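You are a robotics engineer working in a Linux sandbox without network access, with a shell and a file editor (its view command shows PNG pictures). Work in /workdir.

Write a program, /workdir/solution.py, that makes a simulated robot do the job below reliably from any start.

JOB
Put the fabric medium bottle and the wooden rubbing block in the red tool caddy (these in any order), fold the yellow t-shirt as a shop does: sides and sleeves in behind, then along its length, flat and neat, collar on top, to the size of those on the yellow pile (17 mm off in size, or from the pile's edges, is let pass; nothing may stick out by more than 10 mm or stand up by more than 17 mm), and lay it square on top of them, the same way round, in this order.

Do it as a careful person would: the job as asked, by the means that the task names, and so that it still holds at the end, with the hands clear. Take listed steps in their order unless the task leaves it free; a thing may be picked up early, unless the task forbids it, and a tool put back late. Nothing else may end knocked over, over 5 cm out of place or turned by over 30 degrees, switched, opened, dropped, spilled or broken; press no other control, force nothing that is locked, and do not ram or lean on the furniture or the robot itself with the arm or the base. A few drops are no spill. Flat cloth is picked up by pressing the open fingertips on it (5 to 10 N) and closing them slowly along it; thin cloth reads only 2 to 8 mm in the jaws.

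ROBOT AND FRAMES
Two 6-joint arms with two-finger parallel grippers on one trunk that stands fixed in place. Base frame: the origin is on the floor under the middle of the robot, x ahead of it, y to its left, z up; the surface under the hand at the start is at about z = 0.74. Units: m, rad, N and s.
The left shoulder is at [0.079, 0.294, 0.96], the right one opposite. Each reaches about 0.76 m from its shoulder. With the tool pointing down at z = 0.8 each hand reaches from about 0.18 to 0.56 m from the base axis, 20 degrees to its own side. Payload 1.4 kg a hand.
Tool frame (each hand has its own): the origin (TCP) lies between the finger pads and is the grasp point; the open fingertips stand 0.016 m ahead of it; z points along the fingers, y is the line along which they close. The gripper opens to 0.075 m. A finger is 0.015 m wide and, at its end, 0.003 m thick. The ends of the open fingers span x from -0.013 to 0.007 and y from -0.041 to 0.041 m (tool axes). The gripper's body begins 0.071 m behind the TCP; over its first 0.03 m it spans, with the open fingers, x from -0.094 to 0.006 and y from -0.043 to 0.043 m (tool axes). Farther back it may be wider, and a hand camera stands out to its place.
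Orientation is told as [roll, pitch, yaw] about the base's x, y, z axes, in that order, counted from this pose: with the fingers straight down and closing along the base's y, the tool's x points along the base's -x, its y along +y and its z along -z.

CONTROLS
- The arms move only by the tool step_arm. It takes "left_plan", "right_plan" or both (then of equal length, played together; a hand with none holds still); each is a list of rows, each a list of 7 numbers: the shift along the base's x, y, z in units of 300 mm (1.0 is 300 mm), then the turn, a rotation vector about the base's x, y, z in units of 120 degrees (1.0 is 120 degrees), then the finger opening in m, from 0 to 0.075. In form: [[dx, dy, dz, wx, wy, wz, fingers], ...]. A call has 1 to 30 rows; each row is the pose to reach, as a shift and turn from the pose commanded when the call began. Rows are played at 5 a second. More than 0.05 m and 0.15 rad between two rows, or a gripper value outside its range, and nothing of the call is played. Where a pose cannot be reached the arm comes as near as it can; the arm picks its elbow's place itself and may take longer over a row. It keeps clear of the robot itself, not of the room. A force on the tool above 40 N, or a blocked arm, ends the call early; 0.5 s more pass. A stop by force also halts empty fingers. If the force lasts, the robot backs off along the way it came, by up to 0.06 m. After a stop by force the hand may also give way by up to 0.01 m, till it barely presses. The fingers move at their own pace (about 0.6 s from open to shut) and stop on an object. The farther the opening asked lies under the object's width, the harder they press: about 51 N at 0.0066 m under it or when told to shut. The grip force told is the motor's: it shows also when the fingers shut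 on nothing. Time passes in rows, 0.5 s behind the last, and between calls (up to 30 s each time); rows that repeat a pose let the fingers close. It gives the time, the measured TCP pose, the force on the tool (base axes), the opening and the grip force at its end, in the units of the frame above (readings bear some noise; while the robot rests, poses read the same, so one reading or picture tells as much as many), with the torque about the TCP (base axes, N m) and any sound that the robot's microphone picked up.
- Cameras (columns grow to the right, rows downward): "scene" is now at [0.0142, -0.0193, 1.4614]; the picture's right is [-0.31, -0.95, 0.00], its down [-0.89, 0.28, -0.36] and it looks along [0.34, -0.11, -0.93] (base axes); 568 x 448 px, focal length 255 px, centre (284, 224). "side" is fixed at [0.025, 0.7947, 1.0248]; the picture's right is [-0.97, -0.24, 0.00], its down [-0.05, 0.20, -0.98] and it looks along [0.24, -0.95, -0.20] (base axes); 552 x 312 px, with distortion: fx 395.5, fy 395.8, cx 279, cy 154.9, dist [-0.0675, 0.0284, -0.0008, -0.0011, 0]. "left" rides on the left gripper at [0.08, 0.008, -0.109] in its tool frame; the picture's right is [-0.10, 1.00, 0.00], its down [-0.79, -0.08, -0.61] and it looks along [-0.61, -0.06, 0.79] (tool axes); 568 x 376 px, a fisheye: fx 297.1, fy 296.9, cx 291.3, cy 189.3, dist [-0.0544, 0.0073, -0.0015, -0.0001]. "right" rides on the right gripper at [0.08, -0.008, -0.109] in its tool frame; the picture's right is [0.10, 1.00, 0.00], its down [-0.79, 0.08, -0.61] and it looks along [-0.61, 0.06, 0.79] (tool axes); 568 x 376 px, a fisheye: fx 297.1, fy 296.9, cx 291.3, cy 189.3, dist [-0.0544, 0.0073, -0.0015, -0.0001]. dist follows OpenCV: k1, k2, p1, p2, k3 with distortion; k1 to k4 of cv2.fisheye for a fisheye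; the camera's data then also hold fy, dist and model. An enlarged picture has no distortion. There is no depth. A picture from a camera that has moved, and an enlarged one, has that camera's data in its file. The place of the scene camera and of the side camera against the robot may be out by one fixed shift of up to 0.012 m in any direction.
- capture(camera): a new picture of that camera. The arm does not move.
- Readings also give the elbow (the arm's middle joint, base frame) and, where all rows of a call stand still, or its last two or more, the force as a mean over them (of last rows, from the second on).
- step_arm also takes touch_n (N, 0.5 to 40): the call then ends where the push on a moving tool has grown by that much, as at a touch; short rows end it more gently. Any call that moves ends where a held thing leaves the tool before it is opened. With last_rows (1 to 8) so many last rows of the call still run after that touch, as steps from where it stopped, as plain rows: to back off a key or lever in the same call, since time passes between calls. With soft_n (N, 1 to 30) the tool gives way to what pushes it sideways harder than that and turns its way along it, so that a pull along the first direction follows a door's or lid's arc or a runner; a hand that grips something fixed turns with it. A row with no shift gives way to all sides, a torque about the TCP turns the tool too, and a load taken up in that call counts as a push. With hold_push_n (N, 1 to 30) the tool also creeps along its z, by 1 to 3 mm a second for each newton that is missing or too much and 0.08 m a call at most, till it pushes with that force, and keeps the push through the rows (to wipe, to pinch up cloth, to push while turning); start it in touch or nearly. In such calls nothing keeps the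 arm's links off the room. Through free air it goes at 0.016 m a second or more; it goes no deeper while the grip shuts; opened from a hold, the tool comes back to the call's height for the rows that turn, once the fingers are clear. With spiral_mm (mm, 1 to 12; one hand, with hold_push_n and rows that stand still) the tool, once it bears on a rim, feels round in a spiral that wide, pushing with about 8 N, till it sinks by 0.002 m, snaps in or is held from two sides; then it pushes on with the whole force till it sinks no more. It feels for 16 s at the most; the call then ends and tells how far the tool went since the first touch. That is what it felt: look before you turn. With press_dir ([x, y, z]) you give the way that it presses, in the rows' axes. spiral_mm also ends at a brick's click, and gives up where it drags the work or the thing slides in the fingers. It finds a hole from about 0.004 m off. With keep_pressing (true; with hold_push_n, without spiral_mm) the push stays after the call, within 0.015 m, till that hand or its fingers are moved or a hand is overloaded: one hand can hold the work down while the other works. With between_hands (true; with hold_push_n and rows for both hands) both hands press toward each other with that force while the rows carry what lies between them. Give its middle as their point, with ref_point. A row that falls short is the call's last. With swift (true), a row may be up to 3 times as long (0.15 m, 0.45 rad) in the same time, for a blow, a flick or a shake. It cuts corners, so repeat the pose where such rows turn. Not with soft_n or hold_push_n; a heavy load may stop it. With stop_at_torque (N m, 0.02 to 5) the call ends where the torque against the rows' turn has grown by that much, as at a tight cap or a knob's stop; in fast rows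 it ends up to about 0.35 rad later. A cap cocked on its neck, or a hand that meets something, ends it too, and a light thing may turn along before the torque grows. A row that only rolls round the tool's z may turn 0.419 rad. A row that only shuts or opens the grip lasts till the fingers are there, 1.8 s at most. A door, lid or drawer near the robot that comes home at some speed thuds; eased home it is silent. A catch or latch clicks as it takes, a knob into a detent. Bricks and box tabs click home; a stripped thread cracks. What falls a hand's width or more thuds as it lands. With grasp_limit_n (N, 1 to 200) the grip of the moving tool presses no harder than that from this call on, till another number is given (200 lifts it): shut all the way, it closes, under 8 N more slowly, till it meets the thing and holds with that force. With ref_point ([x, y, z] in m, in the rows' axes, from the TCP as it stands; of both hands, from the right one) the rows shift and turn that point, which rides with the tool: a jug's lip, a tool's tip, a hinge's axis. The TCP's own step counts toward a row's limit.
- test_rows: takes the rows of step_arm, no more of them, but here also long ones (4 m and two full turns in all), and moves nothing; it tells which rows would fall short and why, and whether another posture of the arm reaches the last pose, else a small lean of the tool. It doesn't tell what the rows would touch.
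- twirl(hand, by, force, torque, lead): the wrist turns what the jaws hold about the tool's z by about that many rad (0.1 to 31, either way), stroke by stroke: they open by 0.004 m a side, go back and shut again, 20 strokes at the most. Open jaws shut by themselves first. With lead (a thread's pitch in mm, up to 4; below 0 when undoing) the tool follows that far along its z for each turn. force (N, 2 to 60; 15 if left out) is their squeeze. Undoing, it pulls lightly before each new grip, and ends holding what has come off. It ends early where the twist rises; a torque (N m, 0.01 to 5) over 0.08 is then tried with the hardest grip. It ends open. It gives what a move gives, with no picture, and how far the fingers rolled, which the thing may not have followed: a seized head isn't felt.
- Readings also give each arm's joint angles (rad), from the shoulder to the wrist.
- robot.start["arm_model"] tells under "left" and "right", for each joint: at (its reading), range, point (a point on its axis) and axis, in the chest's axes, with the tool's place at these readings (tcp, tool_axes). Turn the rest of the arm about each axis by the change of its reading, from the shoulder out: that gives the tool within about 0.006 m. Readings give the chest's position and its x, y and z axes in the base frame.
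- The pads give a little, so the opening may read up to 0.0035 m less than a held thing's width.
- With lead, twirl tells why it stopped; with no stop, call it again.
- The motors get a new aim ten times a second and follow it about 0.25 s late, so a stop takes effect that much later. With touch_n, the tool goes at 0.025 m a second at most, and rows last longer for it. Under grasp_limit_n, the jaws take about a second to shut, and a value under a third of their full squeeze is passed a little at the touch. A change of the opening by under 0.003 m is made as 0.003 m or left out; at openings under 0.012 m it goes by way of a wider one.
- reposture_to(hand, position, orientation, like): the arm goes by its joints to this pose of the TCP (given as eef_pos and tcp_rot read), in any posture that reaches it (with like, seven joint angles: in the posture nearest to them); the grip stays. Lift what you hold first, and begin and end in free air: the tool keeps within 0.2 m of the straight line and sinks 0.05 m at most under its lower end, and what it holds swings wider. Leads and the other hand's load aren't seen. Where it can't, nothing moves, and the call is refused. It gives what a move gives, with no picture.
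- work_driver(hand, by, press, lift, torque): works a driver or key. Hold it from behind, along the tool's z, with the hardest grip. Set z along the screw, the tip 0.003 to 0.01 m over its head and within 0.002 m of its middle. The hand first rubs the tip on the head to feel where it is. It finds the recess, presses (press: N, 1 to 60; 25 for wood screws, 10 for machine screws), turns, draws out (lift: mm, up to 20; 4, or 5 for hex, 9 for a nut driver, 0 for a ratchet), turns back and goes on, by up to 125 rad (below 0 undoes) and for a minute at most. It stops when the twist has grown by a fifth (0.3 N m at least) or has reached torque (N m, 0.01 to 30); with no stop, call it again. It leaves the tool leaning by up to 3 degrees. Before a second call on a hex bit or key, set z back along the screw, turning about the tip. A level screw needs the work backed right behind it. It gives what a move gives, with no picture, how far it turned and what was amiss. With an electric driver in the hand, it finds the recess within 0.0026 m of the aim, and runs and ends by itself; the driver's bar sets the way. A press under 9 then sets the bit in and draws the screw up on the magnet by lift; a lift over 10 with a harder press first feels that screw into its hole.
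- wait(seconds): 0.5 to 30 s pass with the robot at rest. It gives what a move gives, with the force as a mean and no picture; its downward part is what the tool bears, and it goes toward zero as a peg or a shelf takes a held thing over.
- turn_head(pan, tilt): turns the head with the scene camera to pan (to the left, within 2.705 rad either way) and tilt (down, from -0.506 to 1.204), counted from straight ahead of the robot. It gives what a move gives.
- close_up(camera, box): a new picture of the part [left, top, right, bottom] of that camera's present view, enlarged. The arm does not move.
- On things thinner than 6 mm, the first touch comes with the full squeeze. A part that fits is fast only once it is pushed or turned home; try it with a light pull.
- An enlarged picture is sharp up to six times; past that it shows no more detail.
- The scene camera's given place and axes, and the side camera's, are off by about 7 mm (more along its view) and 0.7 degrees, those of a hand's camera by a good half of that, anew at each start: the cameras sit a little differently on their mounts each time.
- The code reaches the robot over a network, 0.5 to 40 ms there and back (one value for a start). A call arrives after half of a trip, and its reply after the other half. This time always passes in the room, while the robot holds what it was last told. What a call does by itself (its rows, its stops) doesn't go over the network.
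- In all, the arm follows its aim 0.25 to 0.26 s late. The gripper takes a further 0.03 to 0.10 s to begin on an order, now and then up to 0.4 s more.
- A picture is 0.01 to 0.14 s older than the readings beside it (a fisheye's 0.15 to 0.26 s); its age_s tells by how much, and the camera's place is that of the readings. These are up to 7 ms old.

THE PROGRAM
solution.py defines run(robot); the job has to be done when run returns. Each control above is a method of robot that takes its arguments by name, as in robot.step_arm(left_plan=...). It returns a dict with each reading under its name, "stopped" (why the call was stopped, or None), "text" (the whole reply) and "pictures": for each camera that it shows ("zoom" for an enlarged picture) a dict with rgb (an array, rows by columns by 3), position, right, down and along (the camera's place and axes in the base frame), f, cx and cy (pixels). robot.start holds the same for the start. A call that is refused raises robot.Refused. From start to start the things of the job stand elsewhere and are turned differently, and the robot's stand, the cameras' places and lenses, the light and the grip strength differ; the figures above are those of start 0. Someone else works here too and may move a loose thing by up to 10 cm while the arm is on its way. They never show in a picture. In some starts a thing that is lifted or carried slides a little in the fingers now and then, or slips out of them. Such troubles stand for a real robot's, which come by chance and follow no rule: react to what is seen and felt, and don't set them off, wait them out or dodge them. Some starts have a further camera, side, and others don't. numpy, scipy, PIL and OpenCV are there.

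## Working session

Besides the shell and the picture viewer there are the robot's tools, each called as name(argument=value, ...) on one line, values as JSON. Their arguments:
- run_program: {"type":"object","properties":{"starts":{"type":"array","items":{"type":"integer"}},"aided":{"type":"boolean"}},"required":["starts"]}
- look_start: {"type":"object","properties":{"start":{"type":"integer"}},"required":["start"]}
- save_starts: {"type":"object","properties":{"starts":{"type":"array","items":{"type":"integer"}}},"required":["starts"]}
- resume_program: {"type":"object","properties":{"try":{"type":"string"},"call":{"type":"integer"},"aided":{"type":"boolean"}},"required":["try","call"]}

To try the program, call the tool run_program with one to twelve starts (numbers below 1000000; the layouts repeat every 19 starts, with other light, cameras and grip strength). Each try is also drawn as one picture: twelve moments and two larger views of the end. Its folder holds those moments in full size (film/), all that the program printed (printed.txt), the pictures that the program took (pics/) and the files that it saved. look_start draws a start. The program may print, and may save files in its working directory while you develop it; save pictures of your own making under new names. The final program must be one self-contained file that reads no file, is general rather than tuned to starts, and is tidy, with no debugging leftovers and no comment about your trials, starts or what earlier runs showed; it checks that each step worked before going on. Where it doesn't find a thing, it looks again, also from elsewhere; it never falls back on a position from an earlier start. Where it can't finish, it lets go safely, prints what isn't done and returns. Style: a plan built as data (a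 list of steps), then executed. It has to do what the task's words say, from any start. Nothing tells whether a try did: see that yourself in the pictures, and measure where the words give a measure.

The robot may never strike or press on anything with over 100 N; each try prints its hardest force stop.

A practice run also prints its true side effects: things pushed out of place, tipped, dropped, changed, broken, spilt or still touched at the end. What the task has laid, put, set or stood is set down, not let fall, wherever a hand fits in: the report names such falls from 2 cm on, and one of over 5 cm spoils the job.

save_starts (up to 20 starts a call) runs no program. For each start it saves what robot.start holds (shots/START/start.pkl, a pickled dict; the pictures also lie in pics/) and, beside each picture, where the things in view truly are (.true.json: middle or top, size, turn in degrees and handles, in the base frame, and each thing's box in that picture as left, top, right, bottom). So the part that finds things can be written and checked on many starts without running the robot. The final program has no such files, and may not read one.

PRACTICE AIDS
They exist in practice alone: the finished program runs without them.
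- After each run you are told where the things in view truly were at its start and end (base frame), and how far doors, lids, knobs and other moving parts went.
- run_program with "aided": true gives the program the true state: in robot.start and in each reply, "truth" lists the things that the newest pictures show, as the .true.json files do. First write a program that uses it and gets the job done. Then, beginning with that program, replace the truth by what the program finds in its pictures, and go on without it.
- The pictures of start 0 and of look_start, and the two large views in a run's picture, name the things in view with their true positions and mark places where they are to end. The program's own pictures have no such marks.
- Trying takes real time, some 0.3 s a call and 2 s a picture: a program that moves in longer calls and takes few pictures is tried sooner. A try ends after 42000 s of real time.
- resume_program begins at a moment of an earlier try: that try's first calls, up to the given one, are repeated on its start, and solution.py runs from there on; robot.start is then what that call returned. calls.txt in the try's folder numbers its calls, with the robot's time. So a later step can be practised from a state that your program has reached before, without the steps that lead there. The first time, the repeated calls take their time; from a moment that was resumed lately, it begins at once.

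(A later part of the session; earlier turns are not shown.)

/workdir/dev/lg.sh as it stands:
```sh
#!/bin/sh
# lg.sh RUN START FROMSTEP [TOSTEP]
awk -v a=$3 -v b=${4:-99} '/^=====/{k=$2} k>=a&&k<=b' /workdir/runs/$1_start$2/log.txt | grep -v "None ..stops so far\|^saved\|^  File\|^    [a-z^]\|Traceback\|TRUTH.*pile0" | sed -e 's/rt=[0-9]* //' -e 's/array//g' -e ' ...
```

View /workdir/dev/t.png

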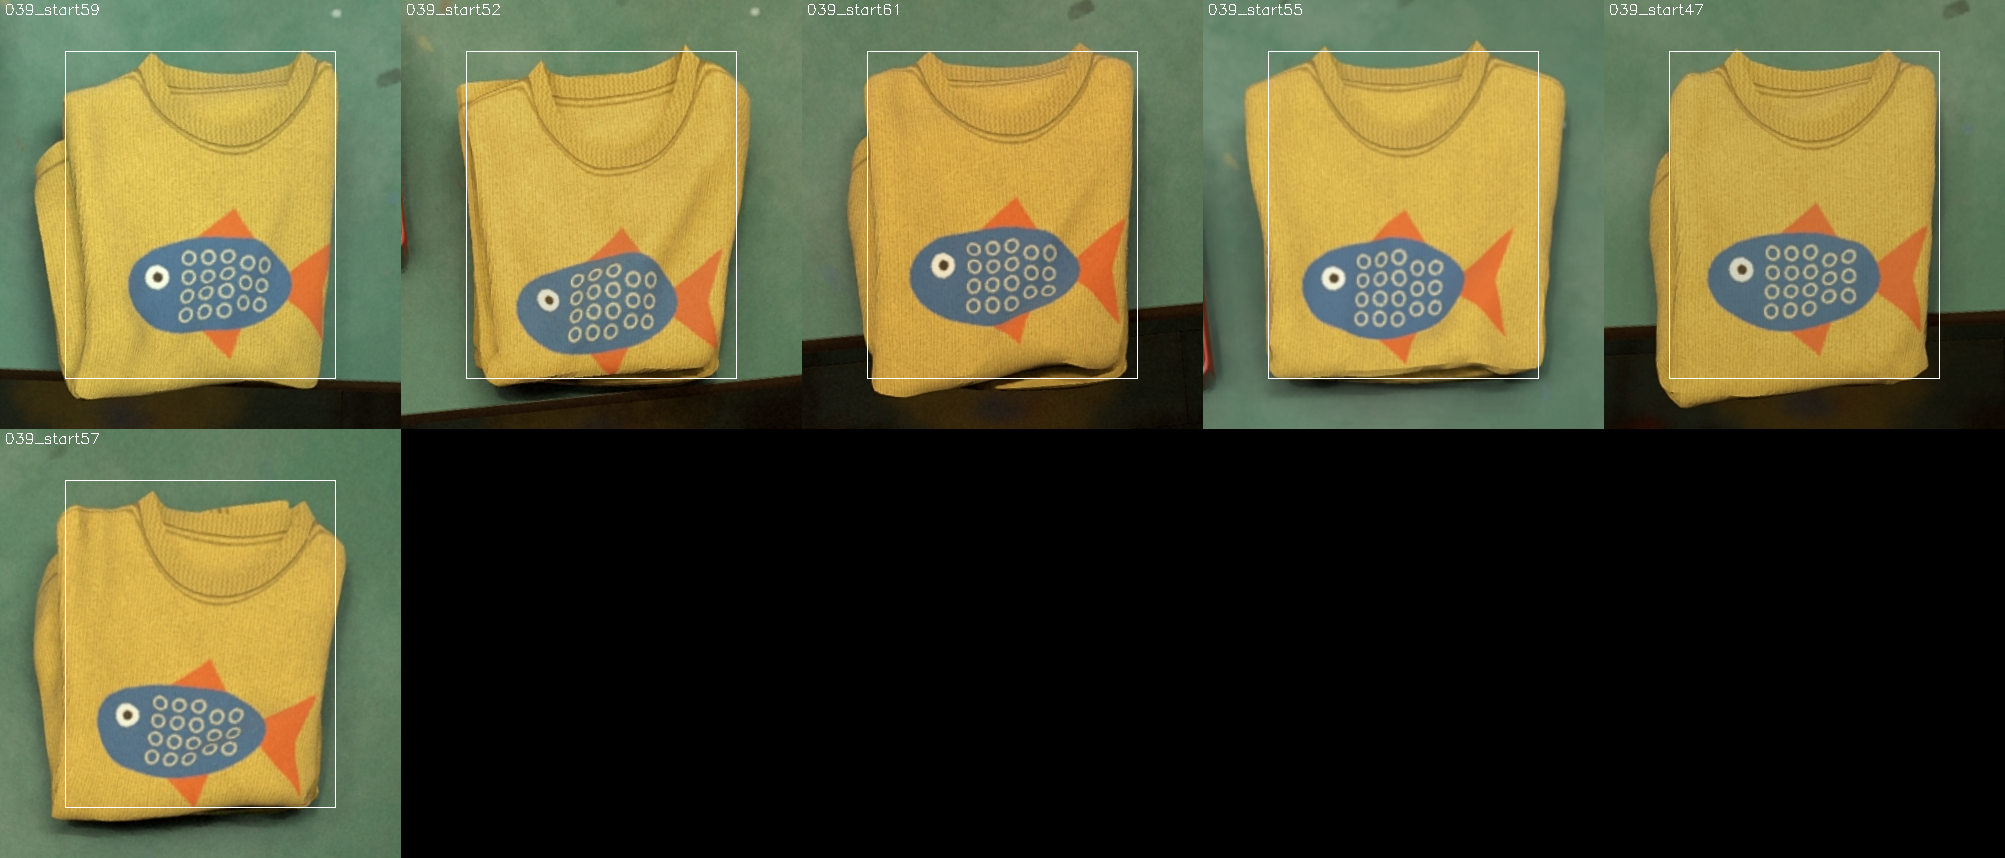

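```bash
cd /workdir; for s in 47 61 55; do echo "== $s"; W=170 dev/lg.sh 039 $s 10 | grep -v "close_up\|capture\|reposture\|TRUTH\|HOOK\|wait" | head -42; done
```

```text
== 47
===== 10 slide the pile back to its place
#270 t=299.8 move<feel_for_table n=24 R p=[0.3594 0.0728 0.8615] e=[-3 0 1] lean=[86 3 -5] F=[-8.5, -9.5, -1.8] w=0.0749 g=0.0
#271 t=301.5 feel_for_table<push_pile n=6 R p=[0.3603 0.0703 0.7589] e=[-2 -2 3] lean=[87 2 -5] F=[-0.5, -0.7, 2.6] w=0.0749 g=0.1
#272 t=302.7 touch_down<feel_for_table n=3 R p=[0.3615 0.0732 0.7535] e=[-1 1 6] lean=[87 2 -6] F=[0.0, 0.4, 2.4] w=0.0749 g=0.0
#273 t=303.8 touch_down<feel_for_table n=3 R p=[0.3617 0.0725 0.7493] e=[-1 0 6] lean=[87 2 -5] F=[-5.0, -5.8, 6.2] w=0.0749 g=0.0
#274 t=304.9 touch_down<feel_for_table n=3 R p=[0.3616 0.0725 0.7491] e=[-1 0 6] lean=[87 2 -6] F=[-2.7, -2.9, 8.2] w=0.0749 g=0.0
#275 t=308.7 push_pile<return_pile n=16 R p=[ 0.3728 -0.2024 0.7528] e=[-2 1 -1] lean=[114 -19 0] F=[3.0, 4.8, -1.6] w=0.0749 g=0.1
#276 t=312.6 push_pile<return_pile n=16 R p=[ 0.4871 -0.4886 0.763 ] e=[-1 3 9] lean=[ 91 -20 0] F=[-4.9, 8.8, 13.9] w=0.0749 g=0.0
#277 t=313.3 push_pile<return_pile n=1 R p=[ 0.4879 -0.4706 0.7655] e=[ 1 -4 -1] lean=[ 92 -21 0] F=[6.9, -1.5, -2.8] w=0.0749 g=0.0
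#279 t=317.5 move<park n=17 R p=[ 0.4585 -0.4498 1.0407] e=[ 0 -3 0] lean=[47 25 -7] F=[6.7, -4.9, 4.2] w=0.0449 g=0.2
#280 t=321.5 move<park n=17 R p=[ 0.4219 -0.4146 1.2742] e=[ 2 5 -6] lean=[-13 79 0] F=[1.5, -1.6, 4.6] w=0.0449 g=0.1
PILE pushed Frame(origin=([ 0.4869, -0.5907]), angle=np.float64(1.5864692513639795))
PILE Frame(origin=([ 0.4979, -0.5862]), angle=np.float64(7.40237330314673)) Frame(origin=([ 0.4904, -0.5933]), angle=np.float64(0.20984746036834867))
errors {'left': ([ 14.1, -5.4, -12.5, -0.2, -0.6, -0.7, 2. , -0.2, 3.7]), 'right': ([-14.9, 1.3, 0.1, -0.2, -0.2, -0.2, -1.9, 0.5, -0.9])}
== 61
===== 10 slide the pile back to its place
#299 t=329.4 move<feel_for_table n=23 R p=[0.3706 0.0759 0.8616] e=[0 1 2] lean=[84 8 -2] F=[-8.4, -8.6, -1.2] w=0.075 g=0.0
#300 t=331.2 feel_for_table<push_pile n=6 R p=[0.3657 0.0726 0.7587] e=[-5 -2 3] lean=[84 8 -2] F=[0.6, 0.6, 2.3] w=0.075 g=0.0
#301 t=332.3 touch_down<feel_for_table n=3 R p=[0.3671 0.0746 0.7529] e=[-4 0 6] lean=[84 8 -3] F=[-3.2, -4.4, 2.5] w=0.075 g=0.2
#302 t=333.5 touch_down<feel_for_table n=3 R p=[0.3675 0.0746 0.7482] e=[-4 0 6] lean=[84 8 -3] F=[-3.9, -3.1, 2.7] w=0.075 g=0.0
#303 t=334.6 touch_down<feel_for_table n=3 R p=[0.3673 0.0748 0.7441] e=[-4 0 6] lean=[84 8 -3] F=[0.5, -0.4, 3.7] w=0.075 g=0.0
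#304 t=335.8 touch_down<feel_for_table n=3 R p=[0.367 0.075 0.7436] e=[-4 0 6] lean=[84 8 -3] F=[-5.1, -6.5, 6.9] w=0.075 g=0.0
#305 t=341.4 push_pile<return_pile n=25 R p=[ 0.4343 -0.3684 0.7482] e=[-5 2 0] lean=[ 91 -19 0] F=[0.5, 1.2, 0.9] w=0.075 g=0.0
#306 t=342.1 settle<push_pile n=1 R p=[ 0.4402 -0.3692 0.7492] e=[-3 3 1] lean=[ 91 -19 0] F=[-6.2, -0.3, 1.6] w=0.075 g=0.0
#307 t=342.8 push_pile<return_pile n=1 R p=[ 0.441 -0.346 0.7583] e=[-1 1 -2] lean=[ 92 -20 0] F=[1.2, 0.4, -3.2] w=0.075 g=0.2
#309 t=349.5 move<park n=29 R p=[ 0.4178 -0.4152 1.2753] e=[-2 5 -5] lean=[-13 79 0] F=[0.8, -1.9, 5.9] w=0.0448 g=0.1
PILE pushed Frame(origin=([ 0.4397, -0.4713]), angle=np.float64(1.431118793290409))
PILE Frame(origin=([ 0.3087, -0.4166]), angle=np.float64(-55.999773371802895)) Frame(origin=([ 0.4434, -0.4737]), angle=np.float64(-2.650602943477871))
 ~~~~~~^^^^^^^^^^^
main.Trouble: the pile is not back in its place

#316 t=352.9 grip n=1 L p=[0.3812 0.4191 1.1212] e=[ 1 -1 1] lean=[15 60 0] F=[2.5, 1.5, 3.0] w=0.0297 g=0.0
#316 t=352.9 grip n=1 R p=[ 0.4198 -0.4192 1.2781] e=[ 0 1 -2] lean=[-15 79 0] F=[-3.1, 0.1, -5.3] w=0.03 g=0.1
#318 t=354.3 move<park n=4 L p=[0.3745 0.4168 1.1148] e=[-6 -3 -5] lean=[15 58 0] F=[2.1, 2.7, 2.9] w=0.0448 g=0.0
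#318 t=354.3 move<park n=4 R p=[ 0.4171 -0.4186 1.2707] e=[-3 1 -9] lean=[-15 78 0] F=[1.0, -1.1, 2.9] w=0.0448 g=0.0
== 55
===== 10 slide the pile back to its place
#243 t=275.5 move<feel_for_table n=23 R p=[0.3607 0.0559 0.8638] e=[-5 -2 4] lean=[83 0 -2] F=[-1.2, -0.7, 2.6] w=0.0749 g=0.0
#244 t=276.3 settle<feel_for_table n=1 R p=[0.3687 0.0612 0.8617] e=[-1 2 2] lean=[83 1 -3] F=[-7.8, -9.1, -0.8] w=0.0749 g=0.0
#245 t=278.0 feel_for_table<push_pile n=6 R p=[0.3681 0.058 0.759 ] e=[-2 -1 3] lean=[83 0 -2] F=[-0.3, -0.5, 2.0] w=0.0749 g=0.1
#246 t=279.2 touch_down<feel_for_table n=3 R p=[0.3687 0.0585 0.7542] e=[-1 -1 6] lean=[83 0 -3] F=[-0.5, 0.5, 5.7] w=0.0749 g=0.0
#247 t=280.3 touch_down<feel_for_table n=3 R p=[0.369 0.0579 0.7534] e=[-1 -1 6] lean=[83 0 -3] F=[-2.4, -2.6, 5.8] w=0.0749 g=0.0
#249 t=281.6 move<feel_for_table n=3 R p=[0.3718 0.0727 0.8596] e=[ 4 -1 0] lean=[84 4 -4] F=[4.7, 7.9, 0.8] w=0.0749 g=0.1
#250 t=282.4 settle<feel_for_table n=1 R p=[0.3675 0.0707 0.8589] e=[ 3 -4 -1] lean=[84 4 -3] F=[7.8, 8.9, 0.9] w=0.0749 g=0.0
#251 t=284.1 feel_for_table<push_pile n=6 R p=[0.3641 0.0683 0.7603] e=[-1 -6 4] lean=[84 3 -3] F=[-0.2, 0.2, 5.3] w=0.0749 g=0.1
#252 t=285.3 touch_down<feel_for_table n=3 R p=[0.3636 0.0685 0.7599] e=[-1 -6 6] lean=[84 3 -3] F=[3.3, 1.9, 8.3] w=0.0749 g=0.0
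#253 t=289.1 push_pile<return_pile n=16 R p=[ 0.3341 -0.2254 0.7664] e=[-7 -1 2] lean=[ 88 -20 1] F=[3.2, 3.2, -2.1] w=0.0749 g=0.1
#254 t=292.8 push_pile<return_pile n=16 R p=[ 0.3367 -0.5287 0.7642] e=[-3 3 -1] lean=[ 90 -26 0] F=[1.5, -0.7, 1.7] w=0.0749 g=0.1
#255 t=293.6 settle<push_pile n=1 R p=[ 0.3404 -0.5333 0.7651] e=[-1 1 0] lean=[ 90 -27 0] F=[-3.8, 1.7, 2.3] w=0.0749 g=0.2
#256 t=294.3 push_pile<return_pile n=1 R p=[ 0.3482 -0.5112 0.7773] e=[ 6 -2 0] lean=[ 91 -27 -1] F=[3.7, -1.7, -3.6] w=0.0749 g=0.0
#258 t=298.8 move<park n=18 R p=[ 0.3787 -0.4743 1.0553] e=[ 2 -5 -1] lean=[ 44 19 -10] F=[0.6, -0.1, -2.2] w=0.0449 g=0.1
#259 t=303.0 move<park n=18 R p=[ 0.4206 -0.4185 1.2748] e=[ 1 1 -5] lean=[-13 78 0] F=[2.3, -1.6, 4.8] w=0.0449 g=0.1
PILE pushed Frame(origin=([ 0.3374, -0.6353]), angle=np.float64(-0.007541595907468945))
PILE Frame(origin=([ 0.3287, -0.0859]), angle=np.float64(-13.035558523942344)) Frame(origin=([ 0.3257, -0.6339]), angle=np.float64(4.964922100368069))
#267 t=311.1 move<feel_for_table n=23 R p=[0.3576 0.0381 0.8611] e=[-3 -2 1] lean=[77 -4 -2] F=[-7.3, -8.6, -1.8] w=0.0749 g=0.1
#268 t=311.9 settle<feel_for_table n=1 R p=[0.3618 0.0416 0.8606] e=[-1 1 1] lean=[77 -3 -3] F=[-8.2, -9.1, -0.6] w=0.0749 g=0.0
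#269 t=313.7 feel_for_table<push_pile n=6 R p=[0.3596 0.0413 0.7594] e=[-4 1 3] lean=[77 -4 -3] F=[-0.8, -1.3, 2.1] w=0.0749 g=0.0
#270 t=314.9 touch_down<feel_for_table n=3 R p=[0.3605 0.0419 0.7538] e=[-3 1 6] lean=[77 -4 -3] F=[-0.5, 0.4, 1.8] w=0.0749 g=0.1
#271 t=316.0 touch_down<feel_for_table n=3 R p=[0.3602 0.0414 0.7482] e=[-3 1 6] lean=[77 -4 -3] F=[-4.5, -6.1, 1.2] w=0.0749 g=0.1
#272 t=317.1 touch_down<feel_for_table n=3 R p=[0.3605 0.0421 0.7437] e=[-3 1 6] lean=[77 -4 -3] F=[-2.8, -1.6, 4.5] w=0.0749 g=0.1
#273 t=318.3 touch_down<feel_for_table n=3 R p=[0.3603 0.042 0.7433] e=[-3 1 6] lean=[77 -4 -3] F=[4.4, 6.1, 8.9] w=0.0749 g=0.1
#274 t=324.1 push_pile<return_pile n=30 R p=[ 0.34 -0.3964 0.7477] e=[0 0 0] lean=[ 88 -15 -1] F=[-4.6, 6.7, 10.3] w=0.0749 g=0.1
 ! stopped in row 26 (right hand): the force on the tool passed its limit at 47 N (the readings are from after the stop); the commanded pose is now the measured one ['sto
#275 t=324.8 push_pile<return_pile n=1 R p=[ 0.3425 -0.3742 0.757 ] e=[ 2 -3 -3] lean=[ 89 -15 -2] F=[0.0, -0.5, -4.2] w=0.0749 g=0.1
#277 t=331.1 move<park n=28 R p=[ 0.4191 -0.4178 1.2722] e=[-1 2 -8] lean=[-13 78 0] F=[2.0, -2.6, 4.1] w=0.0449 g=0.0
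PILE pushed Frame(origin=([ 0.334 , -0.4983]), angle=np.float64(-1.663494545583987))
PILE Frame(origin=([ 0.3472, -0.4509]), angle=np.float64(-10.969798036083633)) Frame(origin=([ 0.3257, -0.6339]), angle=np.float64(4.964922100368069))
#283 t=338.7 move<feel_for_table n=24 R p=[ 0.3732 -0.3114 0.8608] e=[-4 1 1] lean=[ 78 -11 1] F=[-0.3, -1.1, 1.9] w=0.0749 g=0.1
#284 t=339.5 settle<feel_for_table n=1 R p=[ 0.3783 -0.3128 0.8606] e=[-2 0 1] lean=[ 79 -11 0] F=[-5.1, -0.8, 0.1] w=0.0749 g=0.1
#285 t=341.2 feel_for_table<push_pile n=6 R p=[ 0.3764 -0.3122 0.7583] e=[-4 0 2] lean=[ 79 -12 1] F=[0.6, -0.1, 1.7] w=0.0749 g=0.1
#286 t=342.4 touch_down<feel_for_table n=3 R p=[ 0.3792 -0.3119 0.7517] e=[-1 1 6] lean=[ 79 -12 0] F=[-2.7, -0.6, 2.6] w=0.0749 g=0.0
#287 t=343.5 touch_down<feel_for_table n=3 R p=[ 0.3789 -0.3114 0.7469] e=[-1 1 6] lean=[ 79 -11 0] F=[0.6, -0.5, 2.9] w=0.0749 g=0.1
#288 t=344.7 touch_down<feel_for_table n=3 R p=[ 0.3792 -0.3114 0.7413] e=[-1 1 6] lean=[ 79 -11 0] F=[-0.1, 0.4, 2.6] w=0.0749 g=0.0
#289 t=345.8 touch_down<feel_for_table n=3 R p=[ 0.3789 -0.313 0.7392] e=[-1 -1 6] lean=[ 79 -12 0] F=[-1.7, 1.4, 10.6] w=0.0749 g=0.1
#290 t=346.9 touch_down<feel_for_table n=3 R p=[ 0.3792 -0.3131 0.7397] e=[-1 -1 6] lean=[ 79 -12 0] F=[1.1, 1.9, 4.2] w=0.0749 g=0.2
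#291 t=349.9 push_pile<return_pile n=12 R p=[ 0.3357 -0.5118 0.7416] e=[-6 17 -3] lean=[ 90 -18 2] F=[-2.2, 10.0, 3.0] w=0.0749 g=0.1
#292 t=350.6 settle<push_pile n=1 R p=[ 0.3363 -0.518 0.7392] e=[-9 22 -5] lean=[ 88 -17 2] F=[-4.3, 18.4, 9.1] w=0.0749 g=0.1
#293 t=351.4 push_pile<return_pile n=1 R p=[ 0.3467 -0.5119 0.757 ] e=[1 3 0] lean=[ 90 -21 0] F=[3.3, -2.0, -3.6] w=0.0749 g=0.1
```

```bash
cd /workdir; for v in 034 035 036 037; do echo "=== $v"; awk '/^def (push_pile|return_pile)/,/^$/' dev/src_$v/f_fold.py | cut -c1-150; done; ls dev/src_* -d; ls runs | cut -c1-3 | uniq | tr '\n' ' '
```

```text
=== 034
def push_pile(job, goal):
    """Slides the pile toward goal with the fingertips on the table against its foot."""
    arms = job.arms
    poses, end = max((stroke(job, goal, lean) for lean in PUSH_LEANS), key=lambda found: len(found[0]))
    if len(poses) < 3:
        raise Trouble("the hand does not get beside the pile")
    arms.move({"right": [poses[0].shifted(0.11 * UP)]})
    arms.settle({"right": poses[0]}, keep=LEVEL)
    arms.play([{"right": replace(arms.aim["right"], tip=raised(arms.aim["right"].tip, TABLE_Z + 0.02))}], pace=0.02)
    if arms.touch_down(["right"], PUSH_DOWN) and arms.measured("right").tip[2] < TABLE_Z + 0.03:
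        level = arms.aim["right"].tip[2] - poses[0].tip[2]
        arms.play([{"right": pose.shifted(level * UP)} for pose in poses[1:]], hold_push_n=PUSH_DOWN, **DOWNWARD)
        job.set_pile(end, job.pile_top)
        arms.play([{"right": arms.aim["right"].shifted(raised(0.025 * end.axes[1], 0.012))}])
    arms.park(["right"], rise=0.1)

def return_pile(job):
    """Slides the pile back to its place, following it by the print of the shirt that now lies on top."""
    home, job.shirt = job.pile_home, None
    marker, _ = see_print(job, job.pile.origin, job.pile_top)
    slip, twist = marker.local(job.pile.origin), job.pile.angle - marker.angle
    for _ in range(5):
        push_pile(job, home)
        marker, _ = see_print(job, job.pile.origin, job.pile_top)
        job.set_pile(Frame(marker.at(slip), marker.angle + twist), job.pile_top)
        print("PILE", job.pile, home)
        job.hook("home")
        if np.linalg.norm(job.pile.origin - home.origin) < 0.028 and abs(job.pile.angle - home.angle) < 15:
            return
    raise Trouble("the pile is not back in its place")
=== 035
def push_pile(job, goal):
    """Slides the pile toward goal with the fingertips against its foot, just clear of the table."""
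    arms = job.arms
    poses, end = max((stroke(job, goal, lean) for lean in PUSH_LEANS), key=lambda found: len(found[0]))
    if len(poses) < 3:
        raise Trouble("the hand does not get beside the pile")
    arms.move({"right": [poses[0].shifted(0.11 * UP)]})
    arms.settle({"right": poses[0]}, keep=LEVEL)
    arms.play([{"right": replace(arms.aim["right"], tip=raised(arms.aim["right"].tip, TABLE_Z + 0.02))}], pace=0.02)
    if arms.touch_down(["right"], PUSH_DOWN) and arms.measured("right").tip[2] < TABLE_Z + 0.03:
        level = arms.measured("right").tip[2] + PUSH_HEIGHT - poses[0].tip[2]
        if arms.play([{"right": pose.shifted(level * UP)} for pose in poses]):
            arms.settle({"right": poses[-1]}, keep=LEVEL)
        job.set_pile(end, job.pile_top)
        arms.play([{"right": arms.aim["right"].shifted(raised(0.025 * end.axes[1], 0.012))}])
    arms.park(["right"], rise=0.1)

def return_pile(job):
    """Slides the pile back to its place, following it by the print of the shirt that now lies on top."""
    home, job.shirt = job.pile_home, None
    marker, _ = see_print(job, job.pile.origin, job.pile_top)
    slip, twist = marker.local(job.pile.origin), job.pile.angle - marker.angle
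    for _ in range(5):
        push_pile(job, home)
        marker, _ = see_print(job, job.pile.origin, job.pile_top)
        job.set_pile(Frame(marker.at(slip), marker.angle + twist), job.pile_top)
        print("PILE", job.pile, home)
        job.hook("home")
        if np.linalg.norm(job.pile.origin - home.origin) < 0.028 and abs(job.pile.angle - home.angle) < 15:
            return
    raise Trouble("the pile is not back in its place")
=== 036
def push_pile(job, goal):
    """Slides the pile toward goal with the fingertips against its foot, just clear of the table."""
    arms = job.arms
    poses, end = max((stroke(job, course(job.pile, goal), lean) for lean in PUSH_LEANS), key=lambda found: len(found[0]))
    if len(poses) < 3:
        raise Trouble("the hand does not get beside the pile")
    arms.move({"right": [poses[0].shifted(0.11 * UP)]})
    arms.settle({"right": poses[0]}, keep=LEVEL)
    arms.play([{"right": replace(arms.aim["right"], tip=raised(arms.aim["right"].tip, TABLE_Z + 0.02))}], pace=0.02)
    if arms.touch_down(["right"], PUSH_DOWN) and arms.measured("right").tip[2] < TABLE_Z + 0.03:
        level = arms.measured("right").tip[2] + PUSH_HEIGHT - poses[0].tip[2]
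        if arms.play([{"right": pose.shifted(level * UP)} for pose in poses]):
            arms.settle({"right": poses[-1]}, keep=LEVEL)
        job.set_pile(end, job.pile_top)
        arms.play([{"right": arms.aim["right"].shifted(raised(0.025 * end.axes[1], 0.012))}])
    arms.park(["right"], rise=0.1)

def return_pile(job):
    """Slides the pile back to its place, following it by the print of the shirt that now lies on top."""
    home, job.shirt = job.pile_home, None
    marker, _ = see_print(job, job.pile.origin, job.pile_top)
    slip, twist = marker.local(job.pile.origin), job.pile.angle - marker.angle
    for _ in range(6):
        push_pile(job, home)
        marker, _ = see_print(job, job.pile.origin, job.pile_top)
        job.set_pile(Frame(marker.at(slip), marker.angle + twist), job.pile_top)
        print("PILE", job.pile, home)
        job.hook("home")
        if job.pile.local(home.origin)[1] > -0.018:
            break
    if np.linalg.norm(job.pile.origin - home.origin) > 0.045 or abs(job.pile.angle - home.angle) > 25:
        raise Trouble("the pile is not back in its place")
=== 037
def push_pile(job, goal):
    """Slides the pile toward goal with the fingertips against its foot, just clear of the table."""
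    arms = job.arms
    poses, end = stroke(job, goal)
    if len(poses) < 3:
        raise Trouble("the hand does not get beside the pile")
    arms.move({"right": [poses[0].shifted(0.11 * UP)]})
    arms.settle({"right": poses[0]}, keep=LEVEL)
    arms.play([{"right": replace(arms.aim["right"], tip=raised(arms.aim["right"].tip, TABLE_Z + 0.016))}], pace=0.02)
    if arms.touch_down(["right"], PUSH_DOWN) and arms.measured("right").tip[2] < TABLE_Z + 0.03:
        level = arms.measured("right").tip[2] + PUSH_HEIGHT - poses[0].tip[2]
        if arms.play([{"right": pose.shifted(level * UP)} for pose in poses]):
            arms.settle({"right": poses[-1]}, keep=LEVEL)
        job.pile = end
        arms.play([{"right": arms.aim["right"].shifted(raised(0.025 * end.axes[1], 0.012))}])
    arms.park(["right"], rise=0.1)

def return_pile(job):
    """Slides the pile back to its place, following it by the print of the shirt that lies on top."""
    home, job.shirt = job.pile_home, None
    if home is None or is_home(job.pile, home):
        return
    job.arms.obstacles.pop("pile", None)
    marker, _ = see_print(job, job.pile.origin, job.pile_top)
    slip, twist = marker.local(job.pile.origin), job.pile.angle - marker.angle
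    for _ in range(6):
        if job.pile.local(home.origin)[1] > -0.018:
            break
        push_pile(job, home)
        marker, _ = see_print(job, job.pile.origin, job.pile_top)
        job.pile = Frame(marker.at(slip), marker.angle + twist)
        print("PILE", job.pile, home)  # DEV
        job.hook("home")  # DEV
    if not is_home(job.pile, home):
        raise Trouble("the pile is not back in its place")
dev/src_021
dev/src_026
dev/src_027
dev/src_031
dev/src_033
dev/src_034
dev/src_035
dev/src_036
dev/src_037
dev/src_038
dev/src_039
dev/src_old
002 003 004 005 006 007 008 009 010 011 012 013 014 015 016 017 018 019 020 021 022 023 024 025 026 027 028 029 030 031 032 033 034 035 036 037 038 039 
```

```bash
cd /workdir; ls runs/039_start61/film runs/039_start61/pics | tail -40; cat dev/rt.py; grep -n "stops so far\|!" runs/039_start5[259]/log.txt | cut -c1-260 | head -20
```

```text
294_zoom.json
294_zoom.png
296_zoom.json
296_zoom.png
299_zoom.json
299_zoom.png
301_zoom.json
301_zoom.png
304_zoom.json
304_zoom.png
306_zoom.json
306_zoom.png
309_zoom.json
309_zoom.png
311_zoom.json
311_zoom.png
312_zoom.json
312_zoom.png
315_zoom.json
315_zoom.png
317_zoom.json
317_zoom.png
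320_zoom.json
320_zoom.png
329_zoom.json
329_zoom.png
330_zoom.json
330_zoom.png
332_zoom.json
332_zoom.png
347_zoom.json
347_zoom.png
348_zoom.json
348_zoom.png
349_zoom.json
349_zoom.png
350_zoom.json
350_zoom.png
357_zoom.json
357_zoom.png
import sys,re,glob
for r in sys.argv[1:]:
  for d in sorted(glob.glob(f'runs/{r}_start*')):
    t=open(d+'/log.txt').read()
    if '===== 10' not in t: continue
    L=t.split('===== 10')[1].split('\n'); out=[]
    for i,l in enumerate(L):
        m=re.search(r'p=\[\s*(\S+)\s+(\S+)\s+(\S+?)\s*\].*lean=\[\s*(\S+)\s+(\S+)',l)
        if 'touch_down' in l and 'touch_down' not in L[i+1]: out.append(f"T({float(m[1]):.2f},{float(m[2]):.2f}) z{float(m[3])*1000-740:.0f} p{m[5]}")
        elif m and ' push_pile<' in l and int(re.search(r'n=(\d+)',l)[1])>5: out.append(f"->{float(m[2]):.2f} z{float(m[3])*1000-740:.0f}")
        elif l.startswith('TRUTH home pile'): c=eval(l[l.index('{'):]); out.append(f"[{c['centre'][0]:.3f},{c['centre'][1]:.3f},{c['yaw']+90:.0f}]")
        elif l.startswith('    !'): out.append(l.strip()[:60])
    print(d[5:],' '.join(out))
runs/039_start52/log.txt:49:    ! stopped in row 12 (left hand): the force on the tool changed by as much as was asked; the commanded pose now lies on the row's line, as far along as the tool got ["stopped in row 12 (left hand): the force on the tool changed b
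runs/039_start52/log.txt:81:    ! stopped in row 12 (left hand): the force on the tool changed by as much as was asked; the commanded pose now lies on the row's line, as far along as the tool got ["stopped in row 12 (left hand): the force on the tool changed b
runs/039_start52/log.txt:490:    ! stopped in row 6 (right hand): the force on the tool passed its limit at 40 N (the readings are from after the stop); the commanded pose is now the measured one ['stopped in row 6 (right hand): the force on the tool passed it
runs/039_start52/log.txt:513:    ! stopped in row 7 (right hand): the force on the tool passed its limit at 40 N (the readings are from after the stop); the commanded pose is now the measured one ['stopped in row 7 (right hand): the force on the tool passed it
runs/039_start55/log.txt:49:    ! stopped in row 12 (left hand): the force on the tool changed by as much as was asked; the commanded pose now lies on the row's line, as far along as the tool got ["stopped in row 12 (left hand): the force on the tool changed b
runs/039_start55/log.txt:82:    ! stopped in row 12 (left hand): the force on the tool changed by as much as was asked; the commanded pose now lies on the row's line, as far along as the tool got ["stopped in row 12 (left hand): the force on the tool changed b
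runs/039_start55/log.txt:460:    ! stopped in row 26 (right hand): the force on the tool passed its limit at 47 N (the readings are from after the stop); the commanded pose is now the measured one ['stopped in row 26 (right hand): the force on the tool passed 
runs/039_start59/log.txt:49:    ! stopped in row 12 (left hand): the force on the tool changed by as much as was asked; the commanded pose now lies on the row's line, as far along as the tool got ["stopped in row 12 (left hand): the force on the tool changed b
runs/039_start59/log.txt:51:    ! stopped in row 2 (left hand): the force on the tool changed by as much as was asked; the commanded pose now lies on the row's line, as far along as the tool got ["stopped in row 2 (left hand): the force on the tool changed by 
runs/039_start59/log.txt:74:    ! stopped in row 6 (left hand): the force on the tool changed by as much as was asked; the commanded pose now lies on the row's line, as far along as the tool got ["stopped in row 6 (left hand): the force on the tool changed by 
runs/039_start59/log.txt:76:    ! stopped in row 2 (left hand): the force on the tool changed by as much as was asked; the commanded pose now lies on the row's line, as far along as the tool got ["stopped in row 2 (left hand): the force on the tool changed by 
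runs/039_start59/log.txt:82:    ! stopped in row 6 (left hand): the force on the tool changed by as much as was asked; the commanded pose now lies on the row's line, as far along as the tool got ["stopped in row 6 (left hand): the force on the tool changed by 
runs/039_start59/log.txt:84:    ! stopped in row 2 (left hand): the force on the tool changed by as much as was asked; the commanded pose now lies on the row's line, as far along as the tool got ["stopped in row 2 (left hand): the force on the tool changed by 
runs/039_start59/log.txt:90:    ! stopped in row 6 (left hand): the force on the tool changed by as much as was asked; the commanded pose now lies on the row's line, as far along as the tool got ["stopped in row 6 (left hand): the force on the tool changed by 
runs/039_start59/log.txt:92:    ! stopped in row 2 (left hand): the force on the tool changed by as much as was asked; the commanded pose now lies on the row's line, as far along as the tool got ["stopped in row 2 (left hand): the force on the tool changed by 
runs/039_start59/log.txt:105:    ! stopped in row 12 (left hand): the force on the tool changed by as much as was asked; the commanded pose now lies on the row's line, as far along as the tool got ["stopped in row 12 (left hand): the force on the tool changed 
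runs/039_start59/log.txt:454:    ! stopped in row 28 (right hand): the force on the tool passed its limit at 40 N (the readings are from after the stop); the commanded pose is now the measured one ['stopped in row 28 (right hand): the force on the tool passed 
```

View /workdir/runs/039_start61/film.png

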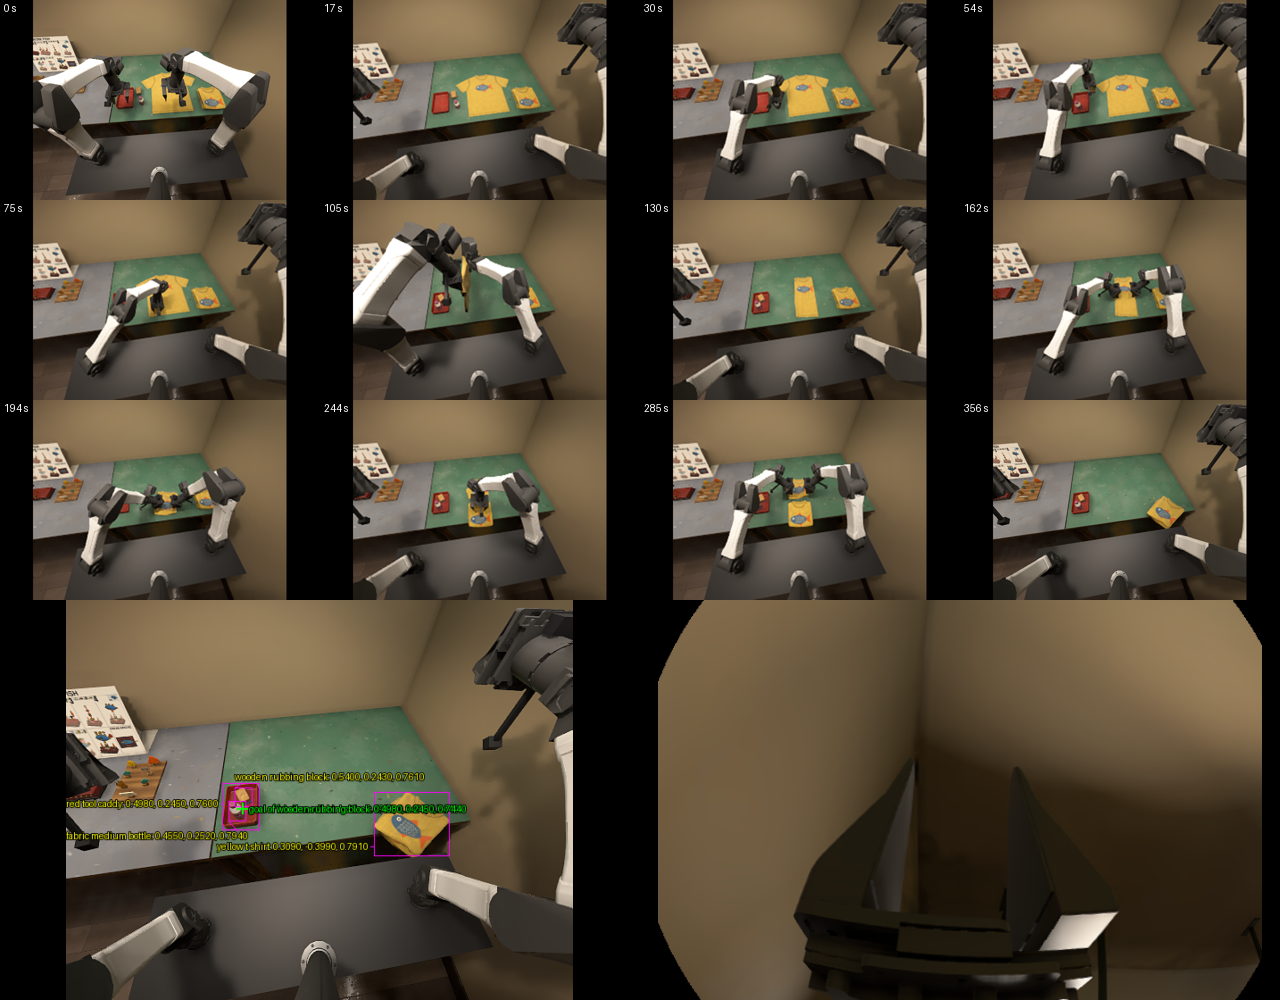

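```bash
cd /workdir; for v in 027 031 033; do echo "=== $v"; awk '/^def (return_pile|slide_pile|move_pile)/,/^$/' dev/src_$v/f_fold.py | cut -c1-150; done; for d in runs/03[0-4]_*; do echo $d $(grep -c "" $d/log.txt) $(grep "=====" $d/log.txt | tail -1); done
```

```text
=== 027
def slide_pile(job, goal):
    """Presses the fingertips on the pile and slides it to goal."""
    arms = job.arms
    start, end = press_poses(job, goal)
    arms.move({"right": [start.shifted(0.07 * UP), start.shifted(0.025 * UP)]})
    arms.play([{"right": arms.levelled("right", start).shifted(0.012 * UP)}])
    if arms.touch_down(["right"], PRESS_FORCE):
        way = end.tip - start.tip
        target = arms.measured("right").tip + way + 0.003 * normed(way)
        lean = arms.aim["right"].lean + end.lean - start.lean
        for _ in range(3):
            miss = LEVEL @ (target - arms.measured("right").tip)
            if np.linalg.norm(miss) > 0.004:
                arms.play([{"right": Pose(arms.aim["right"].tip + miss, lean, end.opening)}], pace=0.015,
                          hold_push_n=PRESS_FORCE, **DOWNWARD)
        job.set_pile(goal, job.pile_top)
    eased = replace(arms.aim["right"], tip=raised(arms.measured("right").tip, arms.aim["right"].tip[2]))
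    arms.play([{"right": eased}, {"right": eased.shifted(0.04 * UP)}], pace=0.015)
    arms.park(["right"], rise=0.04)

def return_pile(job):
    """Slides the pile back to its place, following it by the print of the shirt that now lies on top."""
    home = job.pile_home
    marker, _ = see_print(job, job.pile.origin, job.pile_top)
    slip, twist = marker.local(job.pile.origin), job.pile.angle - marker.angle
    for _ in range(3):
        slide_pile(job, home)
        marker, _ = see_print(job, job.pile.origin, job.pile_top)
        job.set_pile(Frame(marker.at(slip), marker.angle + twist), job.pile_top)
        if np.linalg.norm(job.pile.origin - home.origin) < 0.025 and abs(job.pile.angle - home.angle) < 12:
            return
    raise Trouble("the pile is not back in its place")

=== 031
def slide_pile(job, goal):
    """Presses the fingertips on the pile and slides it to goal."""
    arms = job.arms
    start, end = press_poses(job, goal)
    arms.move({"right": [start.shifted(0.07 * UP), start.shifted(0.025 * UP)]})
    arms.play([{"right": arms.levelled("right", start).shifted(0.012 * UP)}])
    if arms.touch_down(["right"], PRESS_FORCE):
        way = end.tip - start.tip
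        target = arms.measured("right").tip + way + 0.003 * normed(way)
        lean = arms.aim["right"].lean + end.lean - start.lean
        for _ in range(3):
            miss = LEVEL @ (target - arms.measured("right").tip)
            if np.linalg.norm(miss) > 0.004:
                arms.play([{"right": Pose(arms.aim["right"].tip + miss, lean, end.opening)}], pace=0.015,
                          hold_push_n=PRESS_FORCE, **DOWNWARD)
        job.set_pile(goal, job.pile_top)
    eased = replace(arms.aim["right"], tip=raised(arms.measured("right").tip, arms.aim["right"].tip[2]))
    arms.play([{"right": eased}, {"right": eased.shifted(0.04 * UP)}], pace=0.015)
    arms.park(["right"], rise=0.04)

def return_pile(job):
    """Slides the pile back to its place, following it by the print of the shirt that now lies on top."""
    home = job.pile_home
    marker, _ = see_print(job, job.pile.origin, job.pile_top)
    slip, twist = marker.local(job.pile.origin), job.pile.angle - marker.angle
    for _ in range(3):
        slide_pile(job, home)
        marker, _ = see_print(job, job.pile.origin, job.pile_top)
        job.set_pile(Frame(marker.at(slip), marker.angle + twist), job.pile_top)
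        if np.linalg.norm(job.pile.origin - home.origin) < 0.025 and abs(job.pile.angle - home.angle) < 12:
            return
    raise Trouble("the pile is not back in its place")

=== 033
def return_pile(job):
    """Slides the pile back to its place, following it by the print of the shirt that now lies on top."""
    home, job.shirt = job.pile_home, None
    marker, _ = see_print(job, job.pile.origin, job.pile_top)
    slip, twist = marker.local(job.pile.origin), job.pile.angle - marker.angle
    for _ in range(5):
        push_pile(job, home)
        marker, _ = see_print(job, job.pile.origin, job.pile_top)
        job.set_pile(Frame(marker.at(slip), marker.angle + twist), job.pile_top)
        print("PILE", job.pile, home)
        job.hook("home")
        if np.linalg.norm(job.pile.origin - home.origin) < 0.028 and abs(job.pile.angle - home.angle) < 15:
            return
    raise Trouble("the pile is not back in its place")
runs/030_start10 193 ===== 8 lay the shirt on the pile
runs/031_start1 378 ===== 8 lay the shirt on the pile
runs/031_start10 350 ===== 8 lay the shirt on the pile
runs/031_start13 390 ===== 8 lay the shirt on the pile
runs/031_start18 406 ===== 8 lay the shirt on the pile
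runs/031_start2 336 ===== 8 lay the shirt on the pile
runs/031_start4 419 ===== 8 lay the shirt on the pile
runs/032_start10 150 ===== 9 lay the shirt on the pile
runs/033_start10 130 ===== 9 lay the shirt on the pile
runs/034_start10 423 ===== 9 lay the shirt on the pile
runs/034_start12 540 ===== 10 slide the pile back to its place
runs/034_start18 483 ===== 10 slide the pile back to its place
runs/034_start2 395 ===== 9 lay the shirt on the pile
runs/034_start4 380 ===== 9 lay the shirt on the pile
runs/034_start9 438 ===== 10 slide the pile back to its place
```

```bash
cd /workdir; grep -l "slide the pile back\|return_pile" runs/0[0-3]*/log.txt | tr '\n' ' '; echo; grep -l "press_along<climb_pile" runs/*/log.txt; for d in runs/02[6-9]_*; do echo $d $(grep "=====" $d/log.txt | tail -1); done; grep -A14 "^def press_along" dev/src_038/f_fold.py | head -3; W=170 dev/lg.sh 039 61 8 8 | grep -v "close_up\|capture\|reposture\|HOOK\|wait" | cut -c1-200 | head -40
```

```text
runs/017_start18/log.txt runs/017_start4/log.txt runs/021_start10/log.txt runs/027_start1/log.txt runs/027_start10/log.txt runs/027_start13/log.txt runs/027_start18/log.txt runs/027_start2/log.txt runs/027_start4/log.txt runs/034_start12/log.txt runs/034_start18/log.txt runs/034_start9/log.txt runs/035_start10/log.txt runs/035_start12/log.txt runs/035_start18/log.txt runs/035_start2/log.txt runs/035_start4/log.txt runs/036_start10/log.txt runs/036_start28/log.txt runs/036_start40/log.txt runs/036_start7/log.txt runs/037_start12/log.txt runs/037_start40/log.txt runs/037_start9/log.txt runs/038_start12/log.txt runs/038_start17/log.txt runs/038_start40/log.txt runs/038_start9/log.txt runs/039_start47/log.txt runs/039_start52/log.txt runs/039_start55/log.txt runs/039_start57/log.txt runs/039_start59/log.txt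 runs/039_start61/log.txt 
runs/038_start17/log.txt
runs/026_start0 ===== 0 look over the table
runs/026_start10 ===== 0 look over the table
runs/026_start16 ===== 0 look over the table
runs/026_start6 ===== 0 look over the table
runs/027_start1 ===== 8 slide the pile back to its place
runs/027_start10 ===== 8 slide the pile back to its place
runs/027_start13 ===== 8 slide the pile back to its place
runs/027_start18 ===== 8 slide the pile back to its place
runs/027_start2 ===== 8 slide the pile back to its place
runs/027_start4 ===== 8 slide the pile back to its place
runs/028_start10 ===== 6 fold the shirt along its length
runs/029_start10 ===== 7 draw the pile within reach of both hands
def press_along(job, rows, force):
    """From just over the first row ({hand: pose}), presses on what lies there and slides it through the others."""
    arms = job.arms
===== 8 draw the pile within reach of both hands
 > register (([18.1, 16. , -0. , 0. , -0. , -2.5]), 630)
 > see_pile Frame(origin=([ 0.4434, -0.4737]), angle=np.float64(-2.650602943477871))
#196 t=231.6 move<slide n=14 R p=[ 0.4409 -0.4689 0.8206] e=[-2 5 3] lean=[-3 0 1] F=[-1.1, -0.8, 2.5] w=0.0748 g=0.0
#197 t=232.3 slide<fetch_pile n=1 R p=[ 0.4416 -0.468 0.8017] e=[-2 6 4] lean=[-3 0 0] F=[-1.0, -1.1, 2.3] w=0.0748 g=0.0
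#198 t=233.5 touch_down<press_along n=3 R p=[ 0.4439 -0.4686 0.7857] e=[1 5 6] lean=[-3 0 0] F=[-1.2, 0.1, 2.2] w=0.0748 g=0.0
#199 t=234.6 touch_down<press_along n=3 R p=[ 0.4436 -0.47 0.7764] e=[0 4 6] lean=[-3 0 0] F=[-1.1, 1.0, 11.0] w=0.0748 g=0.1
#200 t=235.8 touch_down<press_along n=3 R p=[ 0.4434 -0.4698 0.775 ] e=[0 4 6] lean=[-3 0 0] F=[-0.5, -0.5, 14.1] w=0.0745 g=0.2
#201 t=238.6 press_along<slide n=11 R p=[ 0.3588 -0.2905 0.7748] e=[17 -6 6] lean=[-6 4 -2] F=[3.1, -6.3, 14.0] w=0.0742 g=0.1
#202 t=241.5 press_along<slide n=12 R p=[ 0.3471 -0.0658 0.775 ] e=[ -5 -10 6] lean=[-5 -1 -3] F=[-3.6, -6.2, 12.0] w=0.0742 g=0.1
#203 t=242.5 press_along<slide n=2 R p=[ 0.3536 -0.0608 0.7752] e=[-20 -9 6] lean=[-6 -4 -3] F=[-7.5, -5.0, 9.9] w=0.0745 g=0.1
#204 t=244.0 press_along<slide n=5 R p=[ 0.3569 -0.0574 0.8052] e=[ 3 3 -4] lean=[-6 0 0] F=[0.2, -0.3, -3.5] w=0.0748 g=0.1
#206 t=247.7 move<park n=15 R p=[ 0.4173 -0.4172 1.2714] e=[-3 3 -9] lean=[-17 78 0] F=[-3.1, 1.8, -4.1] w=0.0448 g=0.1
 > register (([-0.5, 3. , 0. , -0. , -0. , -1.4]), 696)
 > see_pile Frame(origin=([ 0.354 , -0.0664]), angle=np.float64(-5.333426560762253))
#210 t=252.8 move<slide n=15 R p=[ 0.3514 -0.0707 0.8193] e=[-3 -4 1] lean=[-5 0 -1] F=[-0.6, -0.2, 2.2] w=0.0748 g=0.1
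#211 t=253.5 slide<fetch_pile n=1 R p=[ 0.3519 -0.0679 0.7994] e=[-2 -2 1] lean=[-5 -1 -2] F=[0.8, -0.4, 2.6] w=0.0748 g=0.0
#212 t=254.6 touch_down<press_along n=3 R p=[ 0.3528 -0.0675 0.7847] e=[-1 -1 6] lean=[-5 0 -2] F=[0.4, 0.6, 2.7] w=0.0748 g=0.0
#213 t=255.8 touch_down<press_along n=3 R p=[ 0.3527 -0.0677 0.7756] e=[-1 -1 6] lean=[-5 0 -2] F=[4.1, 2.2, 10.5] w=0.0745 g=0.0
#214 t=256.9 touch_down<press_along n=3 R p=[ 0.3528 -0.0679 0.775 ] e=[-1 -2 6] lean=[-5 0 -2] F=[4.4, 1.7, 14.0] w=0.0745 g=0.1
#215 t=257.7 press_along<slide n=1 R p=[ 0.3553 -0.0692 0.775 ] e=[-14 -4 6] lean=[-6 -3 -3] F=[-6.1, -3.5, 11.1] w=0.0748 g=0.0
#216 t=258.4 press_along<slide n=1 R p=[ 0.3561 -0.0689 0.7751] e=[-25 -5 6] lean=[-6 -6 -3] F=[-9.7, -4.6, 10.7] w=0.0745 g=0.1
#217 t=259.9 press_along<slide n=5 R p=[ 0.3569 -0.0675 0.8045] e=[ 1 1 -5] lean=[-7 0 -2] F=[0.6, -1.2, -3.7] w=0.0748 g=0.1
#219 t=263.6 move<park n=15 R p=[ 0.4152 -0.4209 1.272 ] e=[-5 -1 -8] lean=[-17 78 0] F=[-1.6, 0.7, -4.0] w=0.0448 g=0.1
 > register (([-0.3, 2.6, 0. , -0. , -0. , -1.3]), 688)
 > see_pile Frame(origin=([ 0.3542, -0.0662]), angle=np.float64(-5.479460111136791))
#223 t=268.6 move<slide n=15 R p=[ 0.3504 -0.0684 0.8219] e=[-4 -2 4] lean=[-5 -1 -1] F=[0.3, -0.7, 1.8] w=0.0748 g=0.1
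#224 t=269.4 slide<fetch_pile n=1 R p=[ 0.3507 -0.0665 0.8011] e=[-3 0 3] lean=[-5 -1 -2] F=[-5.3, -4.4, 0.3] w=0.0748 g=0.2
#225 t=270.5 touch_down<press_along n=3 R p=[ 0.3528 -0.0656 0.7869] e=[-1 1 6] lean=[-5 0 -2] F=[-0.8, 0.5, 2.8] w=0.0748 g=0.1
#226 t=271.7 touch_down<press_along n=3 R p=[ 0.3525 -0.0666 0.7755] e=[-2 0 6] lean=[-5 -1 -2] F=[-1.5, -0.7, 11.8] w=0.0745 g=0.1
#227 t=272.8 touch_down<press_along n=3 R p=[ 0.352 -0.0663 0.775 ] e=[-2 0 6] lean=[-5 -1 -2] F=[-1.7, -1.5, 14.8] w=0.0745 g=0.0
#228 t=273.6 press_along<slide n=1 R p=[ 0.3548 -0.0678 0.7749] e=[-14 -2 6] lean=[-6 -3 -3] F=[-6.1, -1.2, 12.0] w=0.0748 g=0.2
#229 t=274.3 press_along<slide n=1 R p=[ 0.356 -0.0674 0.775 ] e=[-25 -4 6] lean=[-6 -6 -3] F=[-9.4, -4.6, 11.4] w=0.0745 g=0.1
#230 t=275.8 press_along<slide n=5 R p=[ 0.3582 -0.0653 0.804 ] e=[ 2 2 -5] lean=[-7 0 -2] F=[0.3, -0.5, -3.4] w=0.0748 g=0.1
#232 t=279.5 move<park n=15 R p=[ 0.4162 -0.4204 1.2691] e=[ -4 0 -11] lean=[-17 78 1] F=[-2.3, 1.5, -4.2] w=0.0448 g=0.1
 > register (([-0.4, 3.4, 0. , -0. , -0. , -1.4]), 698)
 > see_pile Frame(origin=([ 0.3546, -0.0663]), angle=np.float64(-5.425979061623637))
errors {'left': ([13.7, -5.4, -2.6, 0.3, -0.1, -0.1, 3.8, -0.8, -0.6]), 'right': ([-15.5, -6.1, 0.3, -0.2, -0.2, -0.3, -3.5, -0.8, 0.6])}
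TRUTH (last seen) yellow t-shirt {'centre': [0.599, -0.08, 0.753], 'corners': [[0.508, -0.161, 0.762], [0.717, -0.188, 0.748], [0.722, -0.012, 0.751], [0.508, 0.016, 0.75
TRUTH (last seen) pile {'centre': [0.354, -0.065, 0.771], 'yaw': -95.0, 'tilt': 0}
```

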